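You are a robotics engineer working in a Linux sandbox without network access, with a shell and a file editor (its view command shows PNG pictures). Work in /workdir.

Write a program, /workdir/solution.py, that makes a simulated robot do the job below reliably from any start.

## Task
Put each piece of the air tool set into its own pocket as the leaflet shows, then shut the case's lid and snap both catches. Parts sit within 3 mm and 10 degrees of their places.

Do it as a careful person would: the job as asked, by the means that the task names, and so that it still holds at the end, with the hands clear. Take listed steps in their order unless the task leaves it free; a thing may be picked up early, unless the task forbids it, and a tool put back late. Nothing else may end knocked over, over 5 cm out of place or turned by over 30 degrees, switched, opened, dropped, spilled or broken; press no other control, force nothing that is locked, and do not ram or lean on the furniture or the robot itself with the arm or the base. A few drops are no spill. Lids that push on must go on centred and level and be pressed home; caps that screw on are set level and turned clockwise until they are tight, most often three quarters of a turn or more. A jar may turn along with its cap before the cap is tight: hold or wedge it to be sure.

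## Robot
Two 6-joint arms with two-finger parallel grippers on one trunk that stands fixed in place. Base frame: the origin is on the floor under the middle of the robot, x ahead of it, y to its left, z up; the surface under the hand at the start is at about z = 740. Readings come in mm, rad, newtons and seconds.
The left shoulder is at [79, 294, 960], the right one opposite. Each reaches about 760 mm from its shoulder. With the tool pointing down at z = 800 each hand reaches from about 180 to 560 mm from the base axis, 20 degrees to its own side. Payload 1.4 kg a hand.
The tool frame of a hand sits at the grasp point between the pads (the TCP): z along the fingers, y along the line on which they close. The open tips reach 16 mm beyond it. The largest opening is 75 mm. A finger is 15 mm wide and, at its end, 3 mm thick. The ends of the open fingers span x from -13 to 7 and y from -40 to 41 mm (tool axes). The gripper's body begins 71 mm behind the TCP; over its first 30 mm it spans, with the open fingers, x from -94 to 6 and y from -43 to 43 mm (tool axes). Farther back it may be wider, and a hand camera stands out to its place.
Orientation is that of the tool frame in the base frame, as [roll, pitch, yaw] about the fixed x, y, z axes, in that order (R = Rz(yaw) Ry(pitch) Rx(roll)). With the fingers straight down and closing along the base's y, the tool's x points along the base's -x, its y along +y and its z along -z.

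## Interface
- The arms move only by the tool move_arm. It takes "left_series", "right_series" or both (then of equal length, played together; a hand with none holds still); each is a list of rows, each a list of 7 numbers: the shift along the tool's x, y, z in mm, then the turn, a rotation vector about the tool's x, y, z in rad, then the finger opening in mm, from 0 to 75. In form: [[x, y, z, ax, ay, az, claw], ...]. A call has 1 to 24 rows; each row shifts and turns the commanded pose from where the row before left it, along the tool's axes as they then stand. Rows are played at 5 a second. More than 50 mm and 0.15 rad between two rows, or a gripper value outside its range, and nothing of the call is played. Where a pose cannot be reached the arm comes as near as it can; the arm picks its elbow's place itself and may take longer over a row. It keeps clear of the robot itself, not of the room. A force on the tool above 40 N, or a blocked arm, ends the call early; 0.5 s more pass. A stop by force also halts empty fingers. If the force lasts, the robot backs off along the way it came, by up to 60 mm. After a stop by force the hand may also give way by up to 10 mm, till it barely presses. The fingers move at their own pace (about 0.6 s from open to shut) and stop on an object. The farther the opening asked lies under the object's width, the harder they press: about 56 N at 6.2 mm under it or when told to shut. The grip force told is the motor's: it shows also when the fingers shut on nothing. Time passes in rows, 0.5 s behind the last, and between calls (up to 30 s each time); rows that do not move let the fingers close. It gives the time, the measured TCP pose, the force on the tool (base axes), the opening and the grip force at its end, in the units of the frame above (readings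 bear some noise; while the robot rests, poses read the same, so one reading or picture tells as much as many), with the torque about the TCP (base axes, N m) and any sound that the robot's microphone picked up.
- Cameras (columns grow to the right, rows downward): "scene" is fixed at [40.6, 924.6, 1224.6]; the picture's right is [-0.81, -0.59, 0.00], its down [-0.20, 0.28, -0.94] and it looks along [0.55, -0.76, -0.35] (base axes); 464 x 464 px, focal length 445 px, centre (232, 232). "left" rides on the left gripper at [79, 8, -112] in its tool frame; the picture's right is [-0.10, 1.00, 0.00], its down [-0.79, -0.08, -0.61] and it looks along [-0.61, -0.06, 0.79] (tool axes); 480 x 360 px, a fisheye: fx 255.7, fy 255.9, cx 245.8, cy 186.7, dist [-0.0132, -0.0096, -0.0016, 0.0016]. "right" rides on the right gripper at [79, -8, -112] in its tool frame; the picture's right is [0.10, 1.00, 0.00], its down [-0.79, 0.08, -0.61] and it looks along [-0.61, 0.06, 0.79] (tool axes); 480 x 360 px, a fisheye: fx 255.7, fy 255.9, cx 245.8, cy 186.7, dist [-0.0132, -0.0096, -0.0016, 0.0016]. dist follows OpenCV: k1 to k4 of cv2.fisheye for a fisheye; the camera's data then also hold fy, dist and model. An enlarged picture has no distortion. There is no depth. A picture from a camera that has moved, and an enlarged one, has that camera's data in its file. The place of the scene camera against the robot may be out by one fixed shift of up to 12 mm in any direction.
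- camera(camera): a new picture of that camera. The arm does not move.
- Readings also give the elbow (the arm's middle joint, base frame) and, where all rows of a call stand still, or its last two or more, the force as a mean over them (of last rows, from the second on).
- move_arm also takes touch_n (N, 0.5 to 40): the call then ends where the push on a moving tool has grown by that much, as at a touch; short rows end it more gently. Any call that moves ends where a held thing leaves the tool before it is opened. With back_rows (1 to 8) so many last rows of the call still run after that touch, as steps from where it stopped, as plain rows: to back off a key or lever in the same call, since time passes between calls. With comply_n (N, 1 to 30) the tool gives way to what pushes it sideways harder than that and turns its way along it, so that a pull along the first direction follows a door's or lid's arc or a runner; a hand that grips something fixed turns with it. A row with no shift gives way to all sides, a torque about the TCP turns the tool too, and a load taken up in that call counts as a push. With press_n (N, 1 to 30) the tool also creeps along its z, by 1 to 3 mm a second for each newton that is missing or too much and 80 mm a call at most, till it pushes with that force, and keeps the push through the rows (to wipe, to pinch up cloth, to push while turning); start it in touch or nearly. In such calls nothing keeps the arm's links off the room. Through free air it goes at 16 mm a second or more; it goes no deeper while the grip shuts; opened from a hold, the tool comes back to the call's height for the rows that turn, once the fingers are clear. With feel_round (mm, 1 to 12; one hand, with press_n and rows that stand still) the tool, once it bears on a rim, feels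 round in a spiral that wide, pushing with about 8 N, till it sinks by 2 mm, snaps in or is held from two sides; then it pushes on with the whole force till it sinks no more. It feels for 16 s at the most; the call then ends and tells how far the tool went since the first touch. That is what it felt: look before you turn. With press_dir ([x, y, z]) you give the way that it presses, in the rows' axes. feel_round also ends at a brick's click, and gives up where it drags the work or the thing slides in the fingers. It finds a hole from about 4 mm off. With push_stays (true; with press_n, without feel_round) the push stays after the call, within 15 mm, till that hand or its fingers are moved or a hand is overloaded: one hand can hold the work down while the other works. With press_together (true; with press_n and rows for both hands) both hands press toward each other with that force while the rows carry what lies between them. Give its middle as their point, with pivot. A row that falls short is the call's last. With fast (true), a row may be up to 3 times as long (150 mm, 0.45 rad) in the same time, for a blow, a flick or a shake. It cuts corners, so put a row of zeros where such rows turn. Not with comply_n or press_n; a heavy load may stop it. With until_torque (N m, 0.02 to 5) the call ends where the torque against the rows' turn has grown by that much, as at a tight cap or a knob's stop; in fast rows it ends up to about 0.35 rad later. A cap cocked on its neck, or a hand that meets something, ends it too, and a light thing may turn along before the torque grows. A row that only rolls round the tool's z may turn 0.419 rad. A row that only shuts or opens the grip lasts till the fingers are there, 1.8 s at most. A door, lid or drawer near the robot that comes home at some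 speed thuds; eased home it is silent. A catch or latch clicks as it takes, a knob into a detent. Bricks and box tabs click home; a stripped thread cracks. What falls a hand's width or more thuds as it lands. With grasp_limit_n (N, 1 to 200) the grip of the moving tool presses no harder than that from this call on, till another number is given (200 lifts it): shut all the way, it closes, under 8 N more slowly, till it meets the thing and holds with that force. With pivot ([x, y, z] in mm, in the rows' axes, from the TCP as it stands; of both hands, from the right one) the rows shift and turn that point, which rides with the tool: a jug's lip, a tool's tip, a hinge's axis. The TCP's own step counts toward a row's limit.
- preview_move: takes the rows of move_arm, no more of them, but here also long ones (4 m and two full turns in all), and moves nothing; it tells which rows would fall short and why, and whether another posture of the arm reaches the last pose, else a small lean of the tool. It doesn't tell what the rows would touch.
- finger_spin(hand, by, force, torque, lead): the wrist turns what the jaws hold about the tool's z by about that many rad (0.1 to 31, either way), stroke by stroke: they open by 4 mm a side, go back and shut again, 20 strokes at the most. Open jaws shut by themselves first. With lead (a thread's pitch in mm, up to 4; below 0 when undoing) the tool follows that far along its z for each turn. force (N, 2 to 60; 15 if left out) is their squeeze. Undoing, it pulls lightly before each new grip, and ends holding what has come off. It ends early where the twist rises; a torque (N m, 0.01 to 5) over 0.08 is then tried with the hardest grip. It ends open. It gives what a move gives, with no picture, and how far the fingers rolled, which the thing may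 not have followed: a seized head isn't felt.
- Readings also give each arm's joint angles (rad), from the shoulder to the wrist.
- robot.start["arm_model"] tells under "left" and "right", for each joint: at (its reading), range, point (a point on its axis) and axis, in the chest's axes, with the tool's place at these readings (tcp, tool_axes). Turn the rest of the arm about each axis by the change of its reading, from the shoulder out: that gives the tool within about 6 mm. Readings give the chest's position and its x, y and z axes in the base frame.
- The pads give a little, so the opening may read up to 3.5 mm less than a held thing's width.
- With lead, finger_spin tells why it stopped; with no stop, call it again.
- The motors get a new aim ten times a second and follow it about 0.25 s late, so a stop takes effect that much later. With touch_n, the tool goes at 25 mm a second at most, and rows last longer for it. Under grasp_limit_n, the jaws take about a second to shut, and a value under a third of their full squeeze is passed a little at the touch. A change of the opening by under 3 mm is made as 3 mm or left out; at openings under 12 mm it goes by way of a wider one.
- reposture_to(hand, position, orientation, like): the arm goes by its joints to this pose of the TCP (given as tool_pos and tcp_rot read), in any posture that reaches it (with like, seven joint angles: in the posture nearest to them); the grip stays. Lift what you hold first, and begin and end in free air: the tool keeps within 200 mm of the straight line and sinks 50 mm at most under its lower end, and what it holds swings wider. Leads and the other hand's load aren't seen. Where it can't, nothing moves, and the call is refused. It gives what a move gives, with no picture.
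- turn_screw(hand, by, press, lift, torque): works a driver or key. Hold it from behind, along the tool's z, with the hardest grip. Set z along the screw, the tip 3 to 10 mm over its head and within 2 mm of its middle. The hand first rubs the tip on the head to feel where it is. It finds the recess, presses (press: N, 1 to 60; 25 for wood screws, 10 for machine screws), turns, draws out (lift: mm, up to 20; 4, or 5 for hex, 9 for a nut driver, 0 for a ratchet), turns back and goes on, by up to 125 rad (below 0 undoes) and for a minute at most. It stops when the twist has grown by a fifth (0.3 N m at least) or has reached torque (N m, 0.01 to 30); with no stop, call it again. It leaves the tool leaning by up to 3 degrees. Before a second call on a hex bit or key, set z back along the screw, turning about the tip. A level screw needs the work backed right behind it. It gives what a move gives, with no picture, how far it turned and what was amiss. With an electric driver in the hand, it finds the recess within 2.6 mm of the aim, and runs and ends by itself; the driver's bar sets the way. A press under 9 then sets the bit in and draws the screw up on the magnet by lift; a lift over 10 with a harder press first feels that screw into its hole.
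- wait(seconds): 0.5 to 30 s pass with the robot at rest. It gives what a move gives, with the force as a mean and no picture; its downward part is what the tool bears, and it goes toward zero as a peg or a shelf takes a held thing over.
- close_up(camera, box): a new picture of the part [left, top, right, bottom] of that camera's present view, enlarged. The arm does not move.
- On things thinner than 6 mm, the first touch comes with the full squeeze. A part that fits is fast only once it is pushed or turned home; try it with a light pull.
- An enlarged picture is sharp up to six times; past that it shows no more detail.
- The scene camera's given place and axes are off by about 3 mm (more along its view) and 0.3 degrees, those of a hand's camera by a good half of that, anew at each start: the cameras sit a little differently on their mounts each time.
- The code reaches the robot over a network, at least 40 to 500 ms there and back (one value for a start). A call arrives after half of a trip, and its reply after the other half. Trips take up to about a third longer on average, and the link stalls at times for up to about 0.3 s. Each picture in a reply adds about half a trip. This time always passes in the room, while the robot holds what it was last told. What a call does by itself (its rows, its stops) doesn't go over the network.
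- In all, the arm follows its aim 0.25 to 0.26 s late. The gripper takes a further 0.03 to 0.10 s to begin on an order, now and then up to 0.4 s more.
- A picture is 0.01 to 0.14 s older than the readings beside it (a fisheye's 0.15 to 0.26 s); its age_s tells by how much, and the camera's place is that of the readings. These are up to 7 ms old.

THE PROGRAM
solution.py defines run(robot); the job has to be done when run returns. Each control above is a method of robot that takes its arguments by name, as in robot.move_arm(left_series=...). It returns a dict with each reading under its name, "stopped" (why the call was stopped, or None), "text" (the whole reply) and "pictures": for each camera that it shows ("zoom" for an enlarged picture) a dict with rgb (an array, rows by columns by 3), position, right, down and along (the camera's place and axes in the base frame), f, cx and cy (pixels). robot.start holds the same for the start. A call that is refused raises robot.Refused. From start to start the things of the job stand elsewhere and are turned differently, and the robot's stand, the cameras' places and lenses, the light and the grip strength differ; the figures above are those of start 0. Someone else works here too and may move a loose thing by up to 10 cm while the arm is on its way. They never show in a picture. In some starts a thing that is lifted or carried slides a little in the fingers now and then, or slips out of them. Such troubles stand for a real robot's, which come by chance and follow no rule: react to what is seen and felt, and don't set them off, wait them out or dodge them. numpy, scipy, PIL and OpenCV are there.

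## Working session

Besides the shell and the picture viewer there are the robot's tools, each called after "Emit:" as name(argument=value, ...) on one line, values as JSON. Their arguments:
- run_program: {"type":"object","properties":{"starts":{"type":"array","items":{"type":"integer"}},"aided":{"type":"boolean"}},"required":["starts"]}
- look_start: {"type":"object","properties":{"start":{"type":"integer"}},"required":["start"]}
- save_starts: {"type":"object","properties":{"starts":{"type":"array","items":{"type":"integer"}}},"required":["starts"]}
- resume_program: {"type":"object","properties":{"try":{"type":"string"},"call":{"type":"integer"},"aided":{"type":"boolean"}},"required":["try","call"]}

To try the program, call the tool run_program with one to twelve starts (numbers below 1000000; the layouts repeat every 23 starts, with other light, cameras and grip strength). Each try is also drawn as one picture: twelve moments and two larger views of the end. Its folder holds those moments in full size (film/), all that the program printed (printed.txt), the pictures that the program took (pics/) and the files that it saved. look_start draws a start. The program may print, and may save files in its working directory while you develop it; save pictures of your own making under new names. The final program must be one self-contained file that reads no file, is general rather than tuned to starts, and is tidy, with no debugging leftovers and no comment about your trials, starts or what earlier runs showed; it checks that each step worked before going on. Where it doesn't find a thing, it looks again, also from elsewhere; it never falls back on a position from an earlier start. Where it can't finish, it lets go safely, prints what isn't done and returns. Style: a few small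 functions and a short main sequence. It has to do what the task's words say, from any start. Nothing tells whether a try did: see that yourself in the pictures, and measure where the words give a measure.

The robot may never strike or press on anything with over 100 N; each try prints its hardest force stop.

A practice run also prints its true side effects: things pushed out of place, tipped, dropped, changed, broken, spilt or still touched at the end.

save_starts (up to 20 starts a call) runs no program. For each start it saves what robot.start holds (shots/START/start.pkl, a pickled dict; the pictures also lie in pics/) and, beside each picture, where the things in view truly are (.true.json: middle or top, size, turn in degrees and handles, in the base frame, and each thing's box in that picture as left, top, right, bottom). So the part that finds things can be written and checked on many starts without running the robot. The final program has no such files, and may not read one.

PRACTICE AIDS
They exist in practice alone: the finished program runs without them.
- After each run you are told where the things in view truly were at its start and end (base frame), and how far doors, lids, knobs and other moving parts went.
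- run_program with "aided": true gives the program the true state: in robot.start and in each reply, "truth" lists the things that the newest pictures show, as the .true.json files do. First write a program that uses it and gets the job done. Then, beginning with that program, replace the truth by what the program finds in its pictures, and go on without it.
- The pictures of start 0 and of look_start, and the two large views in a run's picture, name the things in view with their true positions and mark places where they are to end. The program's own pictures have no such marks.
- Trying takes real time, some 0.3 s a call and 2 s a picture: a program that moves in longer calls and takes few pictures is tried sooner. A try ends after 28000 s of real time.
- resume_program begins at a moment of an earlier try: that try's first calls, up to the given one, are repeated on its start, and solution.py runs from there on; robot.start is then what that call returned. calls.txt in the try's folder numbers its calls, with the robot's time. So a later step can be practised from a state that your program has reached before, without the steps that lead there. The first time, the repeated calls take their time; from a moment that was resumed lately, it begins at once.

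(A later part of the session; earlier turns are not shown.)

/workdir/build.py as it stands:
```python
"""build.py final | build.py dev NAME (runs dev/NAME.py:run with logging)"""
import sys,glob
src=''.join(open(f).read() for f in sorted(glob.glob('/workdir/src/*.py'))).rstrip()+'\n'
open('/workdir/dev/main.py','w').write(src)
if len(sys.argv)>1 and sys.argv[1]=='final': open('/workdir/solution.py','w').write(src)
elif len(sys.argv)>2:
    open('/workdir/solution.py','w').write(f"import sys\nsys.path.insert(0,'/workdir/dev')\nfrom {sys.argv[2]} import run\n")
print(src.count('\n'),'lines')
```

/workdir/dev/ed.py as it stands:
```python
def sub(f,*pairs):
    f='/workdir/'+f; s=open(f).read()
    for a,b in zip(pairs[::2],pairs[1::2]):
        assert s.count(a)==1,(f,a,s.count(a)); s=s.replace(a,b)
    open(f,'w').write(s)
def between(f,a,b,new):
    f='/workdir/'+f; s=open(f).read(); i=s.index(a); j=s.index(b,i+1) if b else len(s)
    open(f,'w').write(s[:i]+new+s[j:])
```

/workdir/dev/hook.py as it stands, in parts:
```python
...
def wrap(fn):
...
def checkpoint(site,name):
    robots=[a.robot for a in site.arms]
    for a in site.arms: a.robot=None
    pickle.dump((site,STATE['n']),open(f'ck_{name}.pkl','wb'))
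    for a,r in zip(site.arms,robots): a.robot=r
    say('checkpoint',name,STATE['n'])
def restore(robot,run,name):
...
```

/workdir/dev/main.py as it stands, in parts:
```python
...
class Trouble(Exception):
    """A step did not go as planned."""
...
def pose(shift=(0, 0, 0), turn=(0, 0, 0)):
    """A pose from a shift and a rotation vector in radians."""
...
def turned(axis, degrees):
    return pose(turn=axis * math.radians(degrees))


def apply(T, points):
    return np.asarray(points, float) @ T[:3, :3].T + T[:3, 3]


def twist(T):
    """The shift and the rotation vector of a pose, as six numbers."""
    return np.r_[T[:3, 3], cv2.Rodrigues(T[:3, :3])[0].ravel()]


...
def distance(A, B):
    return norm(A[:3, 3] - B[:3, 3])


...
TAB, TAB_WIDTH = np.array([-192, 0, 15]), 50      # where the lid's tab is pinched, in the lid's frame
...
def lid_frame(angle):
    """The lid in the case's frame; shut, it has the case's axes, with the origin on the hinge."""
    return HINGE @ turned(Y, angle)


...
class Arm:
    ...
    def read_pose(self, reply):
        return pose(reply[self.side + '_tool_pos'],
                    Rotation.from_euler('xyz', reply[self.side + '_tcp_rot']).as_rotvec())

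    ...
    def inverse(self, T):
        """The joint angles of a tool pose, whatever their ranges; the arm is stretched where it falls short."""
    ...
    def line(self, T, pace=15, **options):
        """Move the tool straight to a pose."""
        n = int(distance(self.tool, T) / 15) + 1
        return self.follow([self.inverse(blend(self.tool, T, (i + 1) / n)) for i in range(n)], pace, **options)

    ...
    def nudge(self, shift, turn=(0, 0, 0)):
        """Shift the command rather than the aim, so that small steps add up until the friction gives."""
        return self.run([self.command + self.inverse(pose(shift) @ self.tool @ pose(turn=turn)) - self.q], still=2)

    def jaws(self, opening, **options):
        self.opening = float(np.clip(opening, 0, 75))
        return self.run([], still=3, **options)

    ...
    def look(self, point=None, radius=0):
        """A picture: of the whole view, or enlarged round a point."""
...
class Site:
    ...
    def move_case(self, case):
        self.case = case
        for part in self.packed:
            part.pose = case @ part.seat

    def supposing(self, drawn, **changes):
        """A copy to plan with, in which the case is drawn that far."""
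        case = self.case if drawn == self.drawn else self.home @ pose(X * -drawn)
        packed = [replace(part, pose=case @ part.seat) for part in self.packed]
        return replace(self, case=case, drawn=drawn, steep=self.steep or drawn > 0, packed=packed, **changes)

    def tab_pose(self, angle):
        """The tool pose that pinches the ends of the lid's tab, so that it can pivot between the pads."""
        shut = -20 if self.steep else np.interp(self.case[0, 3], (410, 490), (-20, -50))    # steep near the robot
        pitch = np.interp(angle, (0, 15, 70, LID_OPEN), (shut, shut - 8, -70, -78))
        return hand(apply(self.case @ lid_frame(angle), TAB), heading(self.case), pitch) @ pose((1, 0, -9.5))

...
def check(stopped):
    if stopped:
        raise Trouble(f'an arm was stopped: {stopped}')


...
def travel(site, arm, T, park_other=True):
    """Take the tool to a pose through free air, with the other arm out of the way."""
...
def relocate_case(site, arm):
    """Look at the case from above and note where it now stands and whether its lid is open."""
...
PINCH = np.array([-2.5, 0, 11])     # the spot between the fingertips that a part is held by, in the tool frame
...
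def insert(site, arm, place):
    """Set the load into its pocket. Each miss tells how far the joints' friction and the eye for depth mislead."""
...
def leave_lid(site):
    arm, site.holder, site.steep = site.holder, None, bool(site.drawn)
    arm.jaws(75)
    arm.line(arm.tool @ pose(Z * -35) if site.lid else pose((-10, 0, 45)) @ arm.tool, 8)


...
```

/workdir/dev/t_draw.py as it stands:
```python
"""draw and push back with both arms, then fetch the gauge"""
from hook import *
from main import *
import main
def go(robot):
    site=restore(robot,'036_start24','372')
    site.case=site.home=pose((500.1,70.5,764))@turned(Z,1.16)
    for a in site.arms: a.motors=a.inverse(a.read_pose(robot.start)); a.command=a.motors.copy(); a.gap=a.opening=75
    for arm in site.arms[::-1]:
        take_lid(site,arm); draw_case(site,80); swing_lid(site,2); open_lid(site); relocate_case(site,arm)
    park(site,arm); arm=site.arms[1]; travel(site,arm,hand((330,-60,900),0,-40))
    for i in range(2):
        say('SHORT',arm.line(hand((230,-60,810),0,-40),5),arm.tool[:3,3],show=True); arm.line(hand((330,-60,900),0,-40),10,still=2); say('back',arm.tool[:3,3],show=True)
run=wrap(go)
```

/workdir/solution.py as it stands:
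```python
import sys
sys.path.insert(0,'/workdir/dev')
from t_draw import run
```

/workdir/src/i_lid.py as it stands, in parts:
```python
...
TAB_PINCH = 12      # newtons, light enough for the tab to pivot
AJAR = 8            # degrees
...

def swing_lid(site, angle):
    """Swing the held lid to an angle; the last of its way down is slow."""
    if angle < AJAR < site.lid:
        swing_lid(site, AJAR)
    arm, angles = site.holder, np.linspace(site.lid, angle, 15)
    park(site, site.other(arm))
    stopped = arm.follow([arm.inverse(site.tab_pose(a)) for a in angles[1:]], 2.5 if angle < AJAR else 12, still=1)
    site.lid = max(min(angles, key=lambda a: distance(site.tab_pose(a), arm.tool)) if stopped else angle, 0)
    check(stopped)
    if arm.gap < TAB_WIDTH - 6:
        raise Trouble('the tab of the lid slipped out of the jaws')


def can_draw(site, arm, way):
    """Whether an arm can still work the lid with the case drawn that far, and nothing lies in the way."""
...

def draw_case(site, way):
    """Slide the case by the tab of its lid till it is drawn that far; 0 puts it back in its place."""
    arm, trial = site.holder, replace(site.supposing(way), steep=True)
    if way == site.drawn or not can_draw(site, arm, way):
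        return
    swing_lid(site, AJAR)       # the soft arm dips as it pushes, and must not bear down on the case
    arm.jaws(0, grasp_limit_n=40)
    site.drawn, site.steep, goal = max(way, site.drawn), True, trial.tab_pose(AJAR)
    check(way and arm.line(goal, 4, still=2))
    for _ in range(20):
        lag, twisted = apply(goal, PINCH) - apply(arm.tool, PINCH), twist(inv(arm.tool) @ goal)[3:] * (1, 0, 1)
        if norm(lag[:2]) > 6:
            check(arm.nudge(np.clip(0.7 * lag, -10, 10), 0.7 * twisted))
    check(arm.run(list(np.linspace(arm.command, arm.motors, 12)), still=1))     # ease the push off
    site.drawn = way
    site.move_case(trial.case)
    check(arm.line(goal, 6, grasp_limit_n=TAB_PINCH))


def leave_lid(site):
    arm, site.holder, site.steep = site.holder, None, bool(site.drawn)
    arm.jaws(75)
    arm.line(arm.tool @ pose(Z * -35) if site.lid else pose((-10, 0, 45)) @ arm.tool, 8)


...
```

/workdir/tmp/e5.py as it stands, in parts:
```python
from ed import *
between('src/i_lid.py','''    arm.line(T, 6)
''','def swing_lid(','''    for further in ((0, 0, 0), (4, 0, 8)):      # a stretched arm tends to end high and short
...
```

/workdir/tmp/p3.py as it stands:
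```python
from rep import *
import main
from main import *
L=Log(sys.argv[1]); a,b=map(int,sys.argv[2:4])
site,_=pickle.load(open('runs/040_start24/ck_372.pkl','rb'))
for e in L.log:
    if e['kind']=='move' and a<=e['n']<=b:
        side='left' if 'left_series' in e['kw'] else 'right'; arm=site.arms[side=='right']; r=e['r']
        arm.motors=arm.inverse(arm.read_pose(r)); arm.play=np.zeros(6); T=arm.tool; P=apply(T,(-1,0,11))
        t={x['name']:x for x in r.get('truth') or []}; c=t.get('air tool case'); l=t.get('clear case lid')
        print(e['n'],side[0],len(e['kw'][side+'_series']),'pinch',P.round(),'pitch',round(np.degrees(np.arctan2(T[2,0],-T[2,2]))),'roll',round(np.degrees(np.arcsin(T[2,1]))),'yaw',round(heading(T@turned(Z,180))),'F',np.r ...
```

```bash
cd /workdir && ./py tmp/p3.py 047_start24 403 500; W=250 ./n 047_start24 | tail -22
```

```text
403 r 3 pinch [385.  67. 803.] pitch -17 roll 0 yaw 1 F [-13.  -3.   4.] gap 49.7 ([467.0, 42.0], -92.0) [472.0, 42.0, 803.0]
404 r 3 pinch [404.  65. 799.] pitch -18 roll 0 yaw 1 F [-9. -2.  2.] gap 49.7 ([488.0, 40.0], -92.0) [492.0, 40.0, 801.0]
405 r 13 pinch [403.  65. 800.] pitch -18 roll -1 yaw 1 F [-4. -3. -2.] gap 49.7 ([488.0, 40.0], -92.0) [492.0, 40.0, 801.0]
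406 r 8 pinch [400.  67. 799.] pitch -23 roll -1 yaw 1 F [ 5.  3. -1.] gap 49.9 ([488.0, 40.0], -92.0) [491.0, 40.0, 800.0]
407 r 24 pinch [553.  62. 957.] pitch -71 roll -1 yaw 3 F [1. 1. 1.] gap 49.9 ([488.0, 40.0], -92.0) [584.0, 36.0, 861.0]
408 r 12 pinch [665.  64. 942.] pitch -77 roll -1 yaw 6 F [-9. -7.  1.] gap 49.9 ([488.0, 40.0], -92.0) [637.0, 34.0, 843.0]
409 r 3 pinch [667.  68. 949.] pitch -78 roll 0 yaw 2 F [-6. -3.  0.] gap 74.9 ([488.0, 40.0], -92.0) [636.0, 34.0, 843.0]
410 r 7 pinch [631.  71. 955.] pitch -78 roll 0 yaw 3 F [ 5.  4. -0.] gap 74.9 ([488.0, 40.0], -92.0) [636.0, 34.0, 843.0]
411 r 22 pinch [431.  19. 969.] pitch -18 roll 0 yaw 40 F [0. 1. 1.] gap 74.9 ([488.0, 40.0], -92.0) [636.0, 34.0, 843.0]
413 r 23 pinch [ 191. -502.  991.] pitch -13 roll 0 yaw -51 F [ 2. -3.  2.] gap 74.9 None None
414 l 18 pinch [411.  99. 970.] pitch -18 roll 0 yaw -28 F [-3.  3. -1.] gap 74.9 ([488.0, 40.0], -92.0) [636.0, 34.0, 843.0]
416 l 14 pinch [624.  64. 952.] pitch -78 roll 0 yaw 1 F [ 2. -1.  1.] gap 74.9 ([488.0, 40.0], -92.0) [636.0, 34.0, 843.0]
417 l 10 pinch [661.  68. 945.] pitch -78 roll -1 yaw 4 F [-5.  2.  1.] gap 74.9 ([488.0, 40.0], -92.0) [636.0, 34.0, 843.0]
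418 l 3 pinch [662.  70. 939.] pitch -78 roll 0 yaw 3 F [-5.  2. -0.] gap 74.9 ([488.0, 40.0], -92.0) [636.0, 34.0, 843.0]
419 l 3 pinch [664.  71. 940.] pitch -78 roll 0 yaw 0 F [-3.  1.  0.] gap 49.9 ([488.0, 40.0], -92.0) [637.0, 34.0, 844.0]
420 l 24 pinch [424.  65. 864.] pitch -61 roll -1 yaw 3 F [ 0. -0.  2.] gap 49.9 ([488.0, 40.0], -92.0) [510.0, 39.0, 830.0]
421 l 7 pinch [402.  65. 807.] pitch -55 roll 0 yaw 1 F [-2.  2.  1.] gap 49.9 None [493.0, 40.0, 804.0]
422 l 3 pinch [402.  65. 807.] pitch -55 roll 0 yaw 1 F [-2.  2.  1.] gap 49.7 None [493.0, 40.0, 804.0]
423 l 24 pinch [385.  60. 821.] pitch -44 roll -2 yaw 4 F [ 7. -3. -3.] gap 49.4 None [478.0, 40.0, 811.0]
424 l 23 pinch [361.  57. 822.] pitch -33 roll -3 yaw 5 F [ 5. -0.  0.] gap 49.7 None [455.0, 40.0, 812.0]
425 l 3 pinch [355.  58. 814.] pitch -33 roll -3 yaw 4 F [ 7. -1. -0.] gap 49.7 None [450.0, 41.0, 808.0]
426 l 3 pinch [350.  59. 809.] pitch -33 roll -2 yaw 4 F [ 8. -2. -1.] gap 49.7 None [446.0, 41.0, 806.0]
427 l 3 pinch [350.  59. 809.] pitch -33 roll -2 yaw 4 F [ 9. -2. -1.] gap 49.7 None [446.0, 41.0, 806.0]
[374] RELOCATE pic 1 right met 0.92 [500.6 70.6] 1.12
[378] SWING right 108.00 8 gap 49.90
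[389] DRAWN 80 of 80 [420.1 68.9] true [417.0, 44.0, 752.0]
[389] SWING right 8 2 gap 49.90
[390] SWING right 2 8 gap 49.90
[406] DRAWN 0 of 0 [500.1 70.5] true [488.0, 40.0, 752.0]
[406] SWING right 8 108.00 gap 49.90
[412] RELOCATE pic 2 right met 0.90 [496.9 67.5] 0.83
[415] RELOCATE pic 3 left met 0.93 [496.6 66.3] 0.61
[419] SWING left 108.00 8 gap 49.90
[427] reply: None ["left hand out of reach, approached as far as the arm can: row 1 (row 1: the arm would meet the robot's body; short by 11.0 mm and 0.035 rad)"]
[428] REPOSTURE [335.0, 34.4, 820.2] [338.8, 34.7, 821.6] None
[428] Traceback (most recent call last):
[428] real 114.11 cpu 4.12 calls 428 pics 3
```

```bash
cd /workdir && cat > tmp/e1.py <<'EOF'
import sys; sys.path.insert(0,'dev')
from ed import *
between('src/i_lid.py','def draw_case(site, way):','def leave_lid','''def haul(arm, goal):
    """Drag what the jaws hold toward a pose, with the jaws kept level and as far as the arm can go; then ease off."""
    for _ in range(20):
        lag, twisted = apply(goal, PINCH) - apply(arm.tool, PINCH), twist(inv(arm.tool) @ goal)[3:] * (1, 0, 1)
        if norm(lag[:2]) < 6 or arm.nudge(np.clip(0.7 * lag, -10, 10), 0.7 * twisted):
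            break
    arm.run(list(np.linspace(arm.command, arm.motors, 12)), still=1)


def draw_case(site, way):
    """Slide the case by the tab of its lid till it is drawn that far; 0 puts it back in its place."""
    arm, trial = site.holder, replace(site.supposing(way), steep=True)
    if way == site.drawn or not can_draw(site, arm, way):
        return
    swing_lid(site, AJAR)       # the soft arm dips as it pushes, and must not bear down on the case
    arm.jaws(0, grasp_limit_n=40)
    site.drawn, site.steep, goal = max(way, site.drawn), True, trial.tab_pose(AJAR)
    if way:
        arm.line(goal, 4, still=2)
    haul(arm, goal)
    check_tab(arm)
    site.drawn = way
    site.move_case(pose((apply(arm.tool, PINCH) - apply(goal, PINCH)) * (1, 1, 0)) @ trial.case)
    check(arm.line(site.tab_pose(AJAR), 6, grasp_limit_n=TAB_PINCH))


''')
sub('src/i_lid.py','''    check(stopped)
    if arm.gap < TAB_WIDTH - 6:
        raise Trouble('the tab of the lid slipped out of the jaws')
''','''    check(stopped)
    check_tab(arm)
''')
sub('src/i_lid.py','''def swing_lid(site, angle):''','''def check_tab(arm):
    if arm.gap < TAB_WIDTH - 6:
        raise Trouble('the tab of the lid slipped out of the jaws')


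def swing_lid(site, angle):''')
EOF
./py tmp/e1.py; python3 build.py dev t_draw; awk 'length>120' src/*.py; sed -i 's/site.arms\[::-1\]/site.arms/' dev/t_draw.py
```

```text
1984 lines
```

Emit:
resume_program(try="041_start24", call=450, aided=true)

```text
start 24: the program ran to its end; ended at 1067 s after 48 calls; force stops 0; side effects: none; picture: runs/048_start24/film.png
truly, at the start (base frame, mm): blow gun middle [652.0, 335.0, 751.0], turned 128.0 degrees; dial gauge middle [663.0, -10.0, 752.0], turned -78.0 degrees; thread tape roll middle [521.0, -217.0, 749.0], turned -163.0 degrees; tire chuck middle [369.0, 268.0, 749.0], turned -107.0 degrees; quick coupler middle [625.0, -122.0, 762.0], turned 101.0 degrees; hex reducer middle [561.0, -404.0, 755.0], turned -12.0 degrees; quick coupler middle [622.0, -395.0, 762.0], turned -26.0 degrees; hex reducer middle [346.0, -238.0, 755.0], turned 37.0 degrees; steel nipple middle [605.0, -195.0, 760.0], turned -5.0 degrees; steel nipple middle [354.0, 47.0, 760.0], turned 75.0 degrees; steel nipple middle [373.0, -100.0, 760.0], turned -105.0 degrees; tee connector middle [652.0, 494.0, 748.0], turned -143.0 degrees; elbow connector middle [446.0, 402.0, 748.0], turned -1.0 degrees; straight connector middle [492.0, 334.0, 748.0], turned -88.0 degrees; left case catch middle [396.0, 135.0, 757.0], turned to 60.0 degrees (shut 0.0, open 60.0); air tool case middle [502.0, 50.0, 752.0], turned -90.0 degrees
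truly, at the end (base frame, mm): blow gun middle [518.0, 107.0, 766.0], turned -92.0 degrees; dial gauge middle [521.0, 6.0, 766.0], turned -92.0 degrees; thread tape roll middle [530.0, -58.0, 767.0], turned -137.0 degrees; tire chuck middle [426.0, 121.0, 768.0], turned -91.0 degrees; quick coupler middle [625.0, -122.0, 762.0], turned 101.0 degrees; hex reducer middle [561.0, -404.0, 755.0], turned -12.0 degrees; quick coupler middle [622.0, -395.0, 762.0], turned -26.0 degrees; hex reducer middle [346.0, -238.0, 755.0], turned 37.0 degrees; steel nipple middle [422.0, 14.0, 774.0], turned 27.0 degrees; steel nipple middle [461.0, 13.0, 774.0], turned 29.0 degrees; steel nipple middle [442.0, 45.0, 774.0], turned -32.0 degrees; tee connector middle [506.0, 85.0, 767.0], turned -92.0 degrees; elbow connector middle [462.0, 84.0, 767.0], turned -92.0 degrees; straight connector middle [460.0, 146.0, 768.0], turned -92.0 degrees; clear case lid middle [484.0, 46.0, 792.0], turned to -0.0 degrees (shut 0.0, open 108.0); air tool case middle [483.0, 46.0, 752.0], turned -92.0 degrees
truly, parts that move: left case catch turns from 0 (shut) to 60 (open) degrees: 60 at the start, 60 to 60 on the way, 60 at the end; clear case lid turns from 0 (shut) to 108 (open) degrees: 108 at the start, -0 to 108 on the way, -0 at the end; right case catch turns from 0 (shut) to 60 (open) degrees: 60 at the start, 60 to 60 on the way, 60 at the end
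main.Trouble: an arm was stopped: stopped in row 24 (right hand): the held thing left the tool; the commanded pose is now the measured one
real 82.32 cpu 3.34 calls 420 pics 3
```

```bash
cd /workdir && ./py tmp/p3.py 048_start24 370 500; W=250 ./n 048_start24 | tail -22
```

```text
373 r 24 pinch [ 191. -501.  993.] pitch -12 roll 1 yaw -50 F [ 3. -3.  2.] gap 74.8 None None
374 r 1 pinch [ 191. -501.  993.] pitch -12 roll 1 yaw -50 F [ 1. -2.  1.] gap 74.8 None None
375 l 18 pinch [412. 101. 971.] pitch -18 roll 0 yaw -28 F [-5.  3. -3.] gap 74.9 ([491.0, 44.0], -92.0) [639.0, 39.0, 843.0]
377 l 14 pinch [627.  68. 952.] pitch -78 roll 0 yaw 2 F [0. 1. 2.] gap 74.9 ([491.0, 44.0], -92.0) [639.0, 39.0, 843.0]
378 l 10 pinch [664.  73. 945.] pitch -78 roll 0 yaw 2 F [-5.  3.  0.] gap 74.9 ([491.0, 44.0], -92.0) [639.0, 39.0, 843.0]
379 l 3 pinch [665.  76. 939.] pitch -78 roll 0 yaw 1 F [-4.  1.  1.] gap 74.9 ([491.0, 44.0], -92.0) [639.0, 39.0, 843.0]
380 l 3 pinch [666.  76. 939.] pitch -78 roll 0 yaw 0 F [-4.  2.  1.] gap 49.8 ([491.0, 44.0], -92.0) [639.0, 39.0, 843.0]
381 l 24 pinch [425.  69. 863.] pitch -61 roll 0 yaw 2 F [ 2.  1. -2.] gap 49.8 ([490.0, 44.0], -92.0) [512.0, 43.0, 829.0]
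382 l 7 pinch [404.  69. 806.] pitch -55 roll 0 yaw 1 F [-1.  3.  1.] gap 49.9 None [496.0, 44.0, 804.0]
383 l 3 pinch [404.  69. 806.] pitch -55 roll 0 yaw 1 F [-2.  3.  0.] gap 49.7 None [496.0, 44.0, 804.0]
384 l 24 pinch [387.  63. 822.] pitch -44 roll -1 yaw 4 F [ 5.  1. -3.] gap 49.7 None [480.0, 43.0, 812.0]
385 l 23 pinch [361.  59. 821.] pitch -33 roll -2 yaw 5 F [ 4.  3. -0.] gap 49.7 None [456.0, 43.0, 812.0]
386 l 3 pinch [356.  60. 815.] pitch -33 roll -2 yaw 4 F [ 7. -0. -0.] gap 49.7 None [452.0, 43.0, 809.0]
387 l 3 pinch [350.  60. 810.] pitch -33 roll -2 yaw 4 F [ 7. -2.  1.] gap 49.7 None [446.0, 43.0, 806.0]
388 l 3 pinch [350.  60. 810.] pitch -33 roll -2 yaw 4 F [ 7. -1.  0.] gap 49.7 None [446.0, 43.0, 806.0]
390 l 13 pinch [354.  61. 811.] pitch -34 roll -2 yaw 5 F [ 0.  0. -0.] gap 49.7 None [446.0, 43.0, 806.0]
391 l 12 pinch [354.  62. 804.] pitch -25 roll 0 yaw 2 F [-3.  2.  1.] gap 49.8 None [445.0, 43.0, 803.0]
392 l 14 pinch [351.  61. 788.] pitch -22 roll 0 yaw 2 F [-4.  1.  3.] gap 49.9 None [442.0, 43.0, 795.0]
393 l 6 pinch [352.  60. 800.] pitch -24 roll -1 yaw 2 F [ 3. -2. -2.] gap 49.9 None [444.0, 43.0, 801.0]
394 l 3 pinch [352.  60. 800.] pitch -24 roll -1 yaw 2 F [ 3. -2. -3.] gap 49.7 None [444.0, 43.0, 801.0]
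395 l 3 pinch [353.  63. 802.] pitch -23 roll 0 yaw 3 F [-2. -1. -3.] gap 49.7 None [444.0, 43.0, 802.0]
396 l 3 pinch [356.  67. 804.] pitch -22 roll 0 yaw 1 F [-6. -1. -1.] gap 49.7 None [447.0, 44.0, 803.0]
397 l 3 pinch [359.  69. 805.] pitch -20 roll 0 yaw 0 F [-8.  2.  1.] gap 49.7 None [449.0, 45.0, 803.0]
398 l 3 pinch [360.  71. 801.] pitch -19 roll 1 yaw -1 F [-8.  2.  1.] gap 49.4 None [450.0, 45.0, 801.0]
399 l 3 pinch [362.  71. 804.] pitch -17 roll 1 yaw -1 F [-10.   4.   1.] gap 49.4 None [452.0, 46.0, 803.0]
400 l 3 pinch [370.  73. 805.] pitch -17 roll 1 yaw -1 F [-9.  2.  3.] gap 49.4 None [459.0, 46.0, 804.0]
401 l 3 pinch [375.  72. 807.] pitch -16 roll 1 yaw 0 F [-11.   1.   3.] gap 49.5 None [464.0, 45.0, 804.0]
402 l 3 pinch [393.  71. 804.] pitch -17 roll 1 yaw 1 F [-9. -0.  2.] gap 49.5 None [482.0, 45.0, 803.0]
403 l 3 pinch [394.  71. 805.] pitch -17 roll 1 yaw 1 F [-11.   1.   4.] gap 49.4 None [483.0, 45.0, 804.0]
404 l 3 pinch [399.  71. 805.] pitch -16 roll 1 yaw 1 F [-12.   2.   4.] gap 49.5 None [488.0, 45.0, 804.0]
405 l 13 pinch [396.  69. 806.] pitch -16 roll 1 yaw 1 F [ 0. -2.  1.] gap 49.5 None [488.0, 45.0, 804.0]
406 l 10 pinch [394.  68. 799.] pitch -23 roll 0 yaw 1 F [ 2. -2. -3.] gap 49.9 None [486.0, 45.0, 800.0]
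407 l 24 pinch [546.  75. 951.] pitch -71 roll 0 yaw 0 F [-5.  4.  1.] gap 49.9 ([482.0, 46.0], -92.0) [577.0, 43.0, 861.0]
408 l 12 pinch [658.  78. 940.] pitch -77 roll 0 yaw 1 F [-4.  2.  1.] gap 49.9 ([483.0, 46.0], -92.0) [631.0, 41.0, 844.0]
409 l 3 pinch [659.  78. 940.] pitch -78 roll 0 yaw 0 F [-5.  2.  1.] gap 74.9 ([483.0, 46.0], -92.0) [631.0, 41.0, 843.0]
410 l 7 pinch [623.  74. 941.] pitch -77 roll 0 yaw -1 F [ 4. -3. -1.] gap 74.9 ([483.0, 46.0], -92.0) [631.0, 41.0, 843.0]
411 l 14 pinch [410. 109. 965.] pitch -18 roll 0 yaw -27 F [-1.  1. -2.] gap 74.9 ([483.0, 46.0], -92.0) None
413 l 18 pinch [190. 502. 990.] pitch -12 roll 0 yaw 50 F [2. 1. 2.] gap 74.9 None None
414 r 23 pinch [420.  23. 974.] pitch -18 roll 0 yaw 41 F [-1. -1.  1.] gap 74.8 ([483.0, 46.0], -92.0) None
416 r 15 pinch [624.  77. 959.] pitch -78 roll 0 yaw -1 F [ 0. -0.  2.] gap 74.8 ([483.0, 46.0], -92.0) [631.0, 41.0, 843.0]
417 r 10 pinch [661.  73. 950.] pitch -79 roll 0 yaw -1 F [-5. -3.  0.] gap 74.8 ([483.0, 46.0], -92.0) [631.0, 41.0, 843.0]
418 r 3 pinch [661.  74. 947.] pitch -79 roll 1 yaw -2 F [-0. -0.  2.] gap 74.8 ([483.0, 46.0], -92.0) [631.0, 41.0, 843.0]
419 r 3 pinch [661.  72. 944.] pitch -79 roll 0 yaw 0 F [-1. -2.  1.] gap 49.7 ([483.0, 46.0], -92.0) [632.0, 42.0, 844.0]
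420 r 24 pinch [420.  70. 862.] pitch -61 roll 0 yaw 2 F [0. 1. 1.] gap 44.9 ([483.0, 46.0], -92.0) [484.0, 46.0, 792.0]
[376] RELOCATE pic 1 left met 0.92 [499.4 71.1] 1.00
[380] SWING left 108.00 8 gap 49.80
[388] reply: None ["left hand out of reach, approached as far as the arm can: row 1 (row 1: the arm would meet the robot's body; short by 11.0 mm and 0.035 rad)"]
[389] REPOSTURE [335.0, 35.3, 820.9] [338.7, 35.8, 822.0] None
[391] DRAWN 80 of 80 [450.5 62.1] true None
[391] SWING left 8 2 gap 49.80
[392] SWING left 2 8 gap 49.90
[406] DRAWN 0 of 0 [494.1 72.1] true None
[406] SWING left 8 108.00 gap 49.90
[412] RELOCATE pic 2 left met 0.92 [490.8 70.4] 1.13
[415] RELOCATE pic 3 right met 0.90 [492.3 71.6] 1.38
[419] SWING right 108.00 8 gap 49.70
[420] reply: stopped in row 24 (right hand): the held thing left the tool; the commanded pose is now the measured one ['heard: thud', 'stopped in row 24 (right hand): the held thing left the tool; the commanded pose is now the measured one']
[420] Traceback (most recent call last):
[420] real 82.32 cpu 3.34 calls 420 pics 3
```

```bash
cd /workdir && grep -l "left the tool" runs/*/notes.txt | while read f; do echo $f; grep -B3 "left the tool" $f | grep -v "^--" | cut -c1-110 | grep "PICK\|SWING\|reply\|INSERT" | head -6; done 2>/dev/null | head -90; sed -n 95,110p src/b_models.py
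```

```text
runs/025_start5/notes.txt
[387] PICK dial gauge right [ 628.6 -126.5  752. ] z0 0.00 yaw 33 pitch -37 w 50 t 689.00
[395]    reply: stopped in row 9 (right hand): the held thing left the tool; the commanded pose is now the mea
runs/027_start1/notes.txt
[165] PICK blow gun left [638.5 368.9 750.9] z0 0.00 yaw -49 pitch -28 w 13.60 t 386.70
[170]    reply: stopped in row 7 (left hand): the held thing left the tool; the commanded pose is now the meas
runs/029_start22/notes.txt
[187] PICK blow gun left [662.7 315.2 750.9] z0 0.00 yaw -21 pitch -50 w 13.60 t 422.80
[194]    reply: stopped in row 6 (left hand): the held thing left the tool; the commanded pose is now the meas
runs/030_start1/notes.txt
[272] SWING left 108.00 2 gap 50.00
[275]    reply: stopped in row 10 (left hand): the held thing left the tool; the commanded pose is now the mea
runs/030_start19/notes.txt
[384] PICK dial gauge right [ 566.9 -250.6  752.1] z0 0.00 yaw 42 pitch -37 w 50 t 802.40
[390]  INSERT yaw 10 pitch -38 q [0.48, 1.08, 1.08, 0.35, 1.75, 0.24] z -9.50
[391]    reply: stopped in row 8 (right hand): the held thing left the tool; the commanded pose is now the mea
runs/031_start8/notes.txt
[135] PICK tire chuck left [407.7 355.9 749. ] z0 0.00 yaw 34 pitch 0 w 12 t 316.80
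[140]    reply: stopped in row 6 (left hand): the held thing left the tool; the commanded pose is now the meas
[145] PICK blow gun left [545.7 311.3 751.1] z0 0.00 yaw -73 pitch -15 w 21.70 t 341.90
[152]    reply: stopped in row 6 (left hand): the held thing left the tool; the commanded pose is now the meas
runs/033_start10/notes.txt
[168] PICK blow gun left [628.1 133.4 750.8] z0 -0.10 yaw -44 pitch -53 tilt 0 w 13.60 t 358.60
[177]    reply: stopped in row 3 (left hand): the held thing left the tool; the commanded pose is now the meas
runs/036_start28/notes.txt
[178] PICK blow gun left [539.9 301.1 751. ] z0 -0.03 yaw 105 pitch -15 tilt 0 w 21.70 t 341.90
[185]  INSERT yaw -16 pitch -15 q [0.44, 0.88, 1.35, 0.65, 1.61, 0.16] z -8.34
[186]    reply: stopped in row 5 (left hand): the held thing left the tool; the commanded pose is now the meas
runs/036_start34/notes.txt
[155] PICK blow gun left [509.9 330.7 751.1] z0 0.06 yaw 67 pitch -15 tilt 0 w 21.70 t 315.70
[164]    reply: stopped in row 3 (left hand): the held thing left the tool; the commanded pose is now the meas
runs/038_start24/notes.txt
[445]    reply: None ['heard: thud']
[448] SWING right 2 2 gap 49.70
[449]    reply: stopped in row 6 (right hand): the held thing left the tool; the commanded pose is now the mea
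[484]    reply: None ['heard: thud']
[486] SWING right 2 108.00 gap 50.40
[487]    reply: stopped in row 15 (right hand): the held thing left the tool; the commanded pose is now the me
runs/039_start24/notes.txt
[391] PICK dial gauge right [673.4  21.2 752.1] z0 -0.05 yaw 45 pitch -54 tilt 1 w 50 t 783.20
[399]    reply: stopped in row 1 (right hand): the held thing left the tool; the commanded pose is now the mea
[433] SWING right 2 108.00 gap 49.70
[434]    reply: stopped in row 13 (right hand): the held thing left the tool; the commanded pose is now the me
[553] SWING right 2 108.00 gap 49.80
[554]    reply: stopped in row 16 (right hand): the held thing left the tool; the commanded pose is now the me
runs/043_start24/notes.txt
[386] SWING right 8 2 gap 49.90
[387] SWING right 2 8 gap 50.10
[395]    reply: stopped in row 9 (right hand): the held thing left the tool; the commanded pose is now the mea
runs/044_start24/notes.txt
[387] SWING right 8 2 gap 49.90
[388] SWING right 2 8 gap 49.90
[393]    reply: stopped in row 9 (right hand): the held thing left the tool; the commanded pose is now the mea
runs/045_start24/notes.txt
[389] SWING right 8 2 gap 49.90
[390] SWING right 2 8 gap 50.20
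[407]    reply: stopped in row 7 (right hand): the held thing left the tool; the commanded pose is now the mea
runs/046_start24/notes.txt
[391] SWING right 2 8 gap 49.90
[408] SWING right 8 108.00 gap 49.80
[409]    reply: stopped in row 9 (right hand): the held thing left the tool; the commanded pose is now the mea
runs/048_start24/notes.txt
[419] SWING right 108.00 8 gap 49.70
[420]    reply: stopped in row 24 (right hand): the held thing left the tool; the commanded pose is now the me
        return points[shows], tangents[shows], normals[shows]


# The gripper, in the tool frame. The finger is the one on the +y side, with the jaws shut.
FINGER = [np.vstack([block(xs, (0, thick), [z]) for xs, thick, z in levels]) for levels in (
    (((-6.5, 4.7), 2.2, 16), ((-18.5, 5.3), 4, 4), ((-33, 5.5), 7, -12)),
    (((-33, 5.5), 7, -12), ((-55, 6), 17, -37)),
    (((-55, 6), 17, -37), ((-94, 6), 23.5, -52), ((-94, 6), 23.5, -71)))]
PALM = [block((-96, 6), (-43, 43), (-92, -71)), block((-96, -76), (-15, 15), (-110, -90)),
        block((-72, -16), (-28, 28), (-200, -90)), block((-16, 75), (-14, 14), (-129, -117)),
        apply(pose((79, 0, -112)) @ turned(Y, -37.7), block((-11, 11), (-21, 21), (-22, 0)))]
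BULK = np.vstack([*PALM, FINGER[2] + Y * 30, -(FINGER[2] + Y * 30) * (-1, 1, -1)])
FINGER_SKIN = np.vstack([skin(solid, step) for solid, step in zip(FINGER, (4, 8, 12))])
PALM_SKIN = np.vstack([skin(solid, 14) for solid in PALM])
WRIST_SKIN = np.vstack([skin(solid, 25) for solid in (rod(31, 0, 93, -74), block((-40, 32), (-36, 36), (-45, 32)))])
```

```bash
cd /workdir && sed -n 1,94p src/b_models.py && sed -n 1,175p src/c_vision.py
```

```text
# ---------------------------------------------------------------- shapes of the gripper, the case and the parts

BLACK, BLUE, BRASS, GREY, HOLE, CHROME = range(6)     # chrome mirrors the table and has no outline to go by


def circle(radius, centre=(0, 0), sides=32, first=0, last=360):
    angles = np.radians(np.linspace(first, last, sides, endpoint=last - first < 360))
    return centre + radius * np.c_[np.cos(angles), np.sin(angles)]


def prism(outline, low, high):
    return np.array([(x, y, z) for x, y in outline for z in (low, high)])


def block(xs, ys, zs):
    return np.array(list(itertools.product(xs, ys, zs)), float)


def post(radius, low, high, top_radius=None, sides=32):
    """An upright cylinder or cone."""
    ends = (radius, low), (top_radius or radius, high)
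    return np.array([(x, y, z) for r, z in ends for x, y in circle(r, sides=sides)])


def rod(radius, start, end, height, yaw=0):
    """A lying cylinder that runs outward along the yaw."""
    return apply(raised(turned(Z, yaw), height) @ turned(Y, 90), post(radius, start, end, sides=24))


def rounded(solid, radius):
    """A solid grown by a ball."""
    points = (solid[:, None] + radius * unit(block(*[(-1, 0, 1)] * 3))).reshape(-1, 3)
    return points[ConvexHull(points).vertices]


def skin(solid, step):
    """Points spread over the surface of a convex solid."""
    points = []
    for corners in solid[ConvexHull(solid).simplices]:
        n = int(norm(corners - np.roll(corners, 1, 0), axis=1).max() / step) + 1
        points += [np.array([i, j, n - i - j]) @ corners / n for i in range(n + 1) for j in range(n + 1 - i)]
    points = np.array(points)
    return np.vstack([solid, points[np.unique(np.round(points / step), axis=0, return_index=True)[1]]])


class Shape:
    """A thing made of coloured convex solids."""

    def __init__(self, *pieces):
        self.colours = np.array([colour for colour, _ in pieces])
        self.solids = [solid for _, solid in pieces]
        self.points = np.vstack(self.solids)
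        self.low, self.high = self.points.min(0), self.points.max(0)
        self.middle, self.radius = (self.low + self.high) / 2, norm(self.high - self.low) / 2
        planes = [np.unique(ConvexHull(solid).equations.round(4), axis=0) for solid in self.solids]
        self.planes = np.vstack(planes)
        self.firsts = np.cumsum([0] + [len(p) for p in planes[:-1]])

    def apart(self, points):
        """Roughly how far the nearest of the points lies outside."""
        return np.maximum.reduceat(points @ self.planes[:, :3].T + self.planes[:, 3], self.firsts, axis=1).min()

    def cast(self, eye, targets):
        """The first solid on each ray (-1 for none) and its depth, which is 1 at the target."""
        along = (targets - eye) @ self.planes[:, :3].T + 1e-9
        cut = -(self.planes[:, :3] @ eye + self.planes[:, 3]) / along
        enter = np.maximum.reduceat(np.where(along < 0, cut, 0), self.firsts, axis=1)
        leave = np.minimum.reduceat(np.where(along > 0, cut, np.inf), self.firsts, axis=1)
        depth = np.where(enter < leave, enter, np.inf)
        return np.where(np.isfinite(depth.min(1)), depth.argmin(1), -1), depth.min(1)

    def edges(self, eye):
        """Points, tangents and outward normals of the outlines and colour borders that show from the eye."""
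        sight = unit(self.middle - eye)
        across = np.linalg.svd(sight[None])[2][1:].T
        step = self.radius / 35
        points, tangents, normals, owners = [], [], [], []
        for index, solid in enumerate(self.solids):
            flat = (solid - eye) @ across / ((solid - eye) @ sight)[:, None] * norm(self.middle - eye)
            loop = cv2.convexHull(flat.astype(np.float32), returnPoints=False).ravel()
            loop = np.r_[loop, loop[0]]
            run = np.r_[0, np.cumsum(norm(np.diff(flat[loop], axis=0), axis=1))]
            at = np.interp(np.arange(step / 2, run[-1], step), run, np.arange(len(loop)))
            a, b = solid[loop[at.astype(int)]], solid[loop[at.astype(int) + 1]]
            normal = unit(np.cross(b - a, a - eye))
            points.append(a + (b - a) * (at % 1)[:, None])
            tangents.append(unit(b - a))
            normals.append(normal * np.sign(np.sum(normal * (a - solid.mean(0)), 1))[:, None])
            owners.append(np.full(len(at), index))
        points, tangents, normals, owners = map(np.concatenate, (points, tangents, normals, owners))
        inside, outside = (self.cast(eye, points + normals * side)[0] for side in (-0.25, 0.5))
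        shows = (inside == owners) & ((outside < 0) | (self.colours[outside] != self.colours[owners]))
        shows &= self.colours[owners] != CHROME

# ---------------------------------------------------------------- pictures

SPANS = 3, 2, 1.2, 0.8, 0.5     # how far a fit looks for edges, round by round


class View:
    """A picture, the true pose of its camera and the things known to stand in the way, as (shape, pose)."""

    def __init__(self, picture, camera, screens=()):
        self.picture, self.screens = picture, list(screens)
        self.camera, self.eye = camera, camera[:3, 3]
        self.rgb = cv2.GaussianBlur(picture['rgb'].astype(np.float32), (0, 0), 0.7)
        self.size, self.wood = np.array(self.rgb.shape[1::-1]), table_colour(self.rgb)

    def project(self, points):
        """Pixel indices of points; those behind the camera fall far outside."""
        lens = self.picture
        local = apply(inv(self.camera), points)
        flat = local[..., :2] / np.maximum(local[..., 2:], 1e-3)
        if 'dist' in lens:
            angle = np.arctan2(norm(local[..., :2], axis=-1), local[..., 2])[..., None]
            flat = unit(local[..., :2]) * angle * np.polyval([*lens['dist'][::-1], 1], angle ** 2)
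        return flat * (lens['f'], lens.get('fy', lens['f'])) + (lens['cx'] - 0.5, lens['cy'] - 0.5)

    def shows(self, points, margin=0):
        """Which of the points lie in the picture with nothing known before them."""
        pixels, rays = self.project(points), unit(points - self.eye)
        shown = ((pixels > margin) & (pixels < self.size - 1 - margin)).all(-1)
        for shape, T in self.screens:
            offset = apply(T, shape.middle) - self.eye
            near = shown & ((rays @ offset) ** 2 > offset @ offset - shape.radius ** 2)
            if near.any():
                shown[near] = shape.cast(apply(inv(T), self.eye), apply(inv(T), points[near]))[1] > 0.99
        return shown

    def flatten(self, frame, reach, scale):
        """The picture laid on a frame's xy plane, rows along x, and where it is valid."""
        xs, ys = (np.arange(-int(r * scale), int(r * scale) + 1) / scale for r in reach)
        points = apply(frame, np.stack(np.broadcast_arrays(xs[:, None], ys, 0), -1))
        pixels = np.clip(self.project(points), -9, 9999).astype(np.float32)
        spacing = norm(np.diff(pixels[len(xs) // 2, len(ys) // 2:][:2], axis=0))
        smooth = cv2.GaussianBlur(self.rgb, (0, 0), spacing * 0.35) if spacing > 1.8 else self.rgb
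        image = cv2.remap(smooth, pixels, None, cv2.INTER_LINEAR, borderMode=cv2.BORDER_REPLICATE)
        seen = self.shows(points[::3, ::3].reshape(-1, 3)).reshape(points[::3, ::3].shape[:2])
        seen = seen.repeat(3, 0).repeat(3, 1)[:len(xs), :len(ys)].astype(np.uint8)
        return image, cv2.erode(seen, np.ones((5, 5))) > 0

    def unveiled(self):
        """The view with haze evened out, so that parts show through the lid."""
        view = View(self.picture, self.camera, self.screens)
        small = cv2.resize(self.picture['rgb'], None, fx=0.25, fy=0.25, interpolation=cv2.INTER_AREA)
        ground = cv2.resize(cv2.medianBlur(small, 21), self.size.tolist()).astype(np.float32) + 1
        view.rgb = np.clip(self.wood * (1 + 1.8 * (self.rgb / ground - 1)), 0, 255).astype(np.float32)
        return view

    def bare(self, case):
        """The view with the foam and its pockets tinted like the table, so that what lies on them stands out."""
        view, labels = View(self.picture, self.camera, self.screens), np.zeros(self.rgb.shape[:2], np.uint8)
        for index, outline in enumerate(FOAM_OUTLINES):
            corners = np.clip(self.project(apply(case, prism(outline, 0, 0))), -4000, 4000)
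            cv2.fillPoly(labels, [np.round(corners * 8).astype(np.int32)], 2 if index else 1, shift=3)
        colours = [np.median(self.rgb[labels == i], 0) if i and i in labels else self.wood for i in range(3)]
        view.rgb = (self.wood + 8) * (self.rgb + 8) / (cv2.GaussianBlur(np.float32(colours)[labels], (0, 0), 1.2) + 8)
        view.rgb = np.float32(np.maximum(view.rgb - 8, 0))
        return view

    def edge_offsets(self, pixels, normals, span, white):
        """How far along each normal the best edge lies, in pixels, and how distinct it is.

        With white, only a rise to the foam's brightness counts as an edge.
        """
        steps = np.arange(-int(2 * span) - 4, int(2 * span) + 5) / 2
        spots = (pixels[:, None] + steps[:, None] * normals[:, None]).transpose(2, 0, 1)[::-1]
        line = np.stack([map_coordinates(self.rgb[..., c], spots, order=1, mode='nearest') for c in range(3)], -1)
        change, steps = line[:, 4:] - line[:, :-4], steps[2:-2]
        if white:
            level = np.percentile(line.min(2), 90)
            strength = change[..., 1] / (0.2 * level) * ramp(line[:, 4:].min(2) / level, 0.4, 0.6)
        else:
            strength = norm(change, axis=2) / (0.12 * norm(line[:, 2:-2], axis=2) + 6)
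        peaks = (strength[:, 1:-1] >= strength[:, 2:]) & (strength[:, 1:-1] >= strength[:, :-2])
        merit = peaks * np.tanh(strength[:, 1:-1] / 2) * np.exp(-0.7 * (steps[1:-1] / span) ** 2)
        rows, best = np.arange(len(pixels)), merit.argmax(1) + 1
        before, peak, after = (strength[rows, best + i] for i in (-1, 0, 1))
        offsets = steps[best] + np.clip(0.25 * (before - after) / np.minimum(before - 2 * peak + after, -1e-6), -1, 1)
        return offsets, ramp(peak, 0.3, 1) * (merit.max(1) > 0)


def fit(view, shape, guess, slack, spans=(2.5, 1.5, 1, 0.7, 0.5), yaw=0):
    """Refine the pose of a shape (None for the foam) on its edges; gives the pose and the share of edges met.

    slack is how far the guess may be off, in mm and degrees: along and about its own axes, turned by yaw.
    """
    centre = pose(shape.middle if shape else (0, 0, 0)) @ turned(Z, yaw)
    slack = np.r_[slack[:3], np.radians(slack[3:])]
    moved = lambda x: guess @ centre @ pose(x[:3] * slack[:3], x[3:] * slack[3:]) @ inv(centre)
    x, met = np.zeros(6), 0.0
    for span in spans:
        T = moved(x)
        points, tangents, normals = shape.edges(apply(inv(T), view.eye)) if shape else FOAM_EDGES
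        shown = view.shows(apply(T, points + normals), 4) & view.shows(apply(T, points - normals), 4)
        if shown.sum() < 25:
            return T, 0.0
        points, tangents, normals = points[shown], tangents[shown], normals[shown]
        pixels, ahead, beside = (view.project(apply(T, points + way * 0.1)) for way in (0, tangents, normals))
        across = unit(ahead - pixels)[:, ::-1] * (1, -1)
        across *= np.sign(np.sum(across * (beside - pixels), 1))[:, None]
        scale = np.median(norm(beside - pixels, axis=1)) * 10
        offsets, weights = view.edge_offsets(pixels, across, max(span * scale, 1.5), white=not shape)
        miss = lambda x: (np.sum((view.project(apply(moved(x), points)) - pixels) * across, 1) - offsets) / scale
        slopes = np.array([(miss(x + 0.01 * axis) - miss(x)) / 0.01 for axis in np.eye(6)]).T
        for _ in range(4):
            errors = miss(x)
            trust = slopes.T * weights / (1 + (3 * errors / span) ** 2) * 1500 / len(points)
            x = x - np.linalg.solve(trust @ slopes + np.eye(6), trust @ errors + x)
        met = np.mean(weights * (abs(miss(x)) < 0.3 + 0.6 / scale))
    return moved(x), met


def spot_case(view, guess, reach, yaws, sizes):
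    """Rough pose of the case, from the best match of the foam's pattern round the guess."""
    scale = 0.4
    image, seen = view.flatten(guess, np.add(reach, (150, 200)), scale)
    light = image.min(2)
    level = 0.8 * np.percentile(light[seen], 100 - 2.2e5 / light.size)
    white = np.where(light > level, 1, -1).astype(np.float32) * seen
    matches = []
    for yaw, size in itertools.product(yaws, sizes):
        stamp = np.zeros((121, 161), np.float32)
        layers = [(FOAM_OUTLINES[0] * 1.15, -1), (FOAM_OUTLINES[0], 1)] + [(o, -1) for o in FOAM_OUTLINES[1:]]
        for outline, value in layers:
            corners = (outline @ turned(Z, yaw)[:2, :2].T * size * scale)[:, ::-1] + (80, 60)
            cv2.fillPoly(stamp, [np.round(corners * 8).astype(np.int32)], value, shift=3)
        _, score, _, (col, row) = cv2.minMaxLoc(cv2.matchTemplate(white, stamp / size, cv2.TM_CCORR))
        matches.append((score, yaw, size, *(np.array([row + 60.5, col + 80.5]) - np.array(white.shape) / 2) / scale))
    _, yaw, size, x, y = max(matches)
    T = guess @ pose((x, y, 0)) @ turned(Z, yaw)
    T[:3, 3] = view.eye + (T[:3, 3] - view.eye) / size
    return T


def fit_case(view, guess, spans=(3, 2, 1, 0.7, 0.5)):
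    return fit(view, None, guess, (20, 20, 20, 6, 6, 6), spans)


def foam_brightness(view, case):
    """How bright the foam shows against the table; a shut lid dims it."""
    points = apply(case, FOAM_EDGES[0] + 2 * FOAM_EDGES[2])
    cols, rows = view.project(points[view.shows(points)]).astype(int).T
    return np.percentile(view.rgb[rows, cols, 1], 65) / view.wood[1]


# ---------------------------------------------------------------- telling the parts from the table

STAMP = 105     # side of a template, in pixels


def table_colour(rgb):
    pixels = rgb[::4, ::4].reshape(-1, 3) + 1
    warm, red = np.log(pixels[:, 0] / pixels[:, 2]), np.log(pixels[:, 0] / pixels[:, 1])
    wooden = (warm > 0.15) & (warm < 0.8) & (red < 0.35) & (pixels[:, 0] > 70)
    return np.median(pixels[wooden] if wooden.sum() > 200 else pixels, 0)


def colour_maps(image, wood):
    """How black, blue, brassy and grey each pixel is, against the table's colour."""
    level = np.log((image + 8) / (wood + 8))
    warm = level[..., 0] - level[..., 2]
    blue, brass = ramp(-warm, 0.7, 1.1), ramp(warm, 0.2, 0.5)
    black = ramp(-level.mean(2), 0.65, 1) * (1 - blue) * (1 - brass)
    return np.dstack([black, blue, brass, ramp(-warm, 0.12, 0.28) * (1 - blue) * (1 - black)]).astype(np.float32)


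def edge_map(image, full):
```

```bash
cd /workdir && cat > dev/t_tab.py <<'EOF'
"""pictures of the tab"""
from hook import *
from main import *
import main
def go(robot):
    site=restore(robot,'036_start24','372')
    site.case=site.home=pose((500.1,70.5,764))@turned(Z,1.16)
    for a in site.arms: a.motors=a.inverse(a.read_pose(robot.start)); a.command=a.motors.copy(); a.gap=a.opening=75
    for arm in site.arms[::-1]:
        relocate_case(site,arm); T=site.tab_pose(108); lid=site.case@lid_frame(108); checkpoint(site,arm.side)
        travel(site,arm,T@pose(Z*-35)); arm.look(apply(lid,TAB),45)
        arm.line(T,6,still=1); arm.look(apply(lid,TAB),45)
        if distance(arm.tool,T)>4: arm.nudge((T-arm.tool)[:3,3])
        arm.jaws(0,grasp_limit_n=12); arm.look(apply(lid,TAB),45); site.holder=arm
        if arm.side=='left':
            for a in (70,35,8):
                swing_lid(site,a); arm.look(apply(arm.tool,PINCH),45)
            swing_lid(site,-2.5); arm.look(apply(arm.tool,PINCH),45)
        leave_lid(site)
    arm.look(apply(site.case@lid_frame(0),TAB),45)
    T=site.tab_pose(0);travel(site,arm,T@pose(Z*-35)); arm.look(apply(site.case@lid_frame(0),TAB),45)
run=wrap(go)
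EOF
python3 build.py dev t_tab
```

```text
1984 lines
```

Emit:
resume_program(try="041_start24", call=450, aided=true)

```text
start 24: the program ran to its end; ended at 1012 s after 35 calls; force stops 0; side effects: none; picture: runs/049_start24/film.png
truly, at the start (base frame, mm): blow gun middle [652.0, 335.0, 751.0], turned 128.0 degrees; dial gauge middle [663.0, -10.0, 752.0], turned -78.0 degrees; thread tape roll middle [521.0, -217.0, 749.0], turned -163.0 degrees; tire chuck middle [369.0, 268.0, 749.0], turned -107.0 degrees; quick coupler middle [625.0, -122.0, 762.0], turned 101.0 degrees; hex reducer middle [561.0, -404.0, 755.0], turned -12.0 degrees; quick coupler middle [622.0, -395.0, 762.0], turned -26.0 degrees; hex reducer middle [346.0, -238.0, 755.0], turned 37.0 degrees; steel nipple middle [605.0, -195.0, 760.0], turned -5.0 degrees; steel nipple middle [354.0, 47.0, 760.0], turned 75.0 degrees; steel nipple middle [373.0, -100.0, 760.0], turned -105.0 degrees; tee connector middle [652.0, 494.0, 748.0], turned -143.0 degrees; elbow connector middle [446.0, 402.0, 748.0], turned -1.0 degrees; straight connector middle [492.0, 334.0, 748.0], turned -88.0 degrees; left case catch middle [396.0, 135.0, 757.0], turned to 60.0 degrees (shut 0.0, open 60.0); air tool case middle [502.0, 50.0, 752.0], turned -90.0 degrees
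truly, at the end (base frame, mm): blow gun middle [525.0, 106.0, 766.0], turned -92.0 degrees; dial gauge middle [528.0, 4.0, 766.0], turned -93.0 degrees; thread tape roll middle [536.0, -60.0, 767.0], turned -139.0 degrees; tire chuck middle [433.0, 119.0, 768.0], turned -92.0 degrees; quick coupler middle [625.0, -122.0, 762.0], turned 101.0 degrees; hex reducer middle [561.0, -404.0, 755.0], turned -12.0 degrees; quick coupler middle [622.0, -395.0, 762.0], turned -26.0 degrees; hex reducer middle [346.0, -238.0, 755.0], turned 37.0 degrees; steel nipple middle [429.0, 13.0, 774.0], turned 26.0 degrees; steel nipple middle [468.0, 12.0, 774.0], turned 29.0 degrees; steel nipple middle [449.0, 44.0, 774.0], turned -32.0 degrees; tee connector middle [513.0, 83.0, 767.0], turned -92.0 degrees; elbow connector middle [469.0, 82.0, 767.0], turned -92.0 degrees; straight connector middle [466.0, 144.0, 768.0], turned -92.0 degrees; right case catch middle [383.0, -37.0, 757.0], turned to 60.0 degrees (shut 0.0, open 60.0); left case catch middle [388.0, 133.0, 757.0], turned to 60.0 degrees (shut 0.0, open 60.0)
truly, parts that move: left case catch turns from 0 (shut) to 60 (open) degrees: 60 at the start, 60 to 60 on the way, 60 at the end; clear case lid turns from 0 (shut) to 108 (open) degrees: 108 at the start, -0 to 108 on the way, -0 at the end; right case catch turns from 0 (shut) to 60 (open) degrees: 60 at the start, 60 to 60 on the way, 60 at the end
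real 35.57 cpu 3.11 calls 407 pics 14
```

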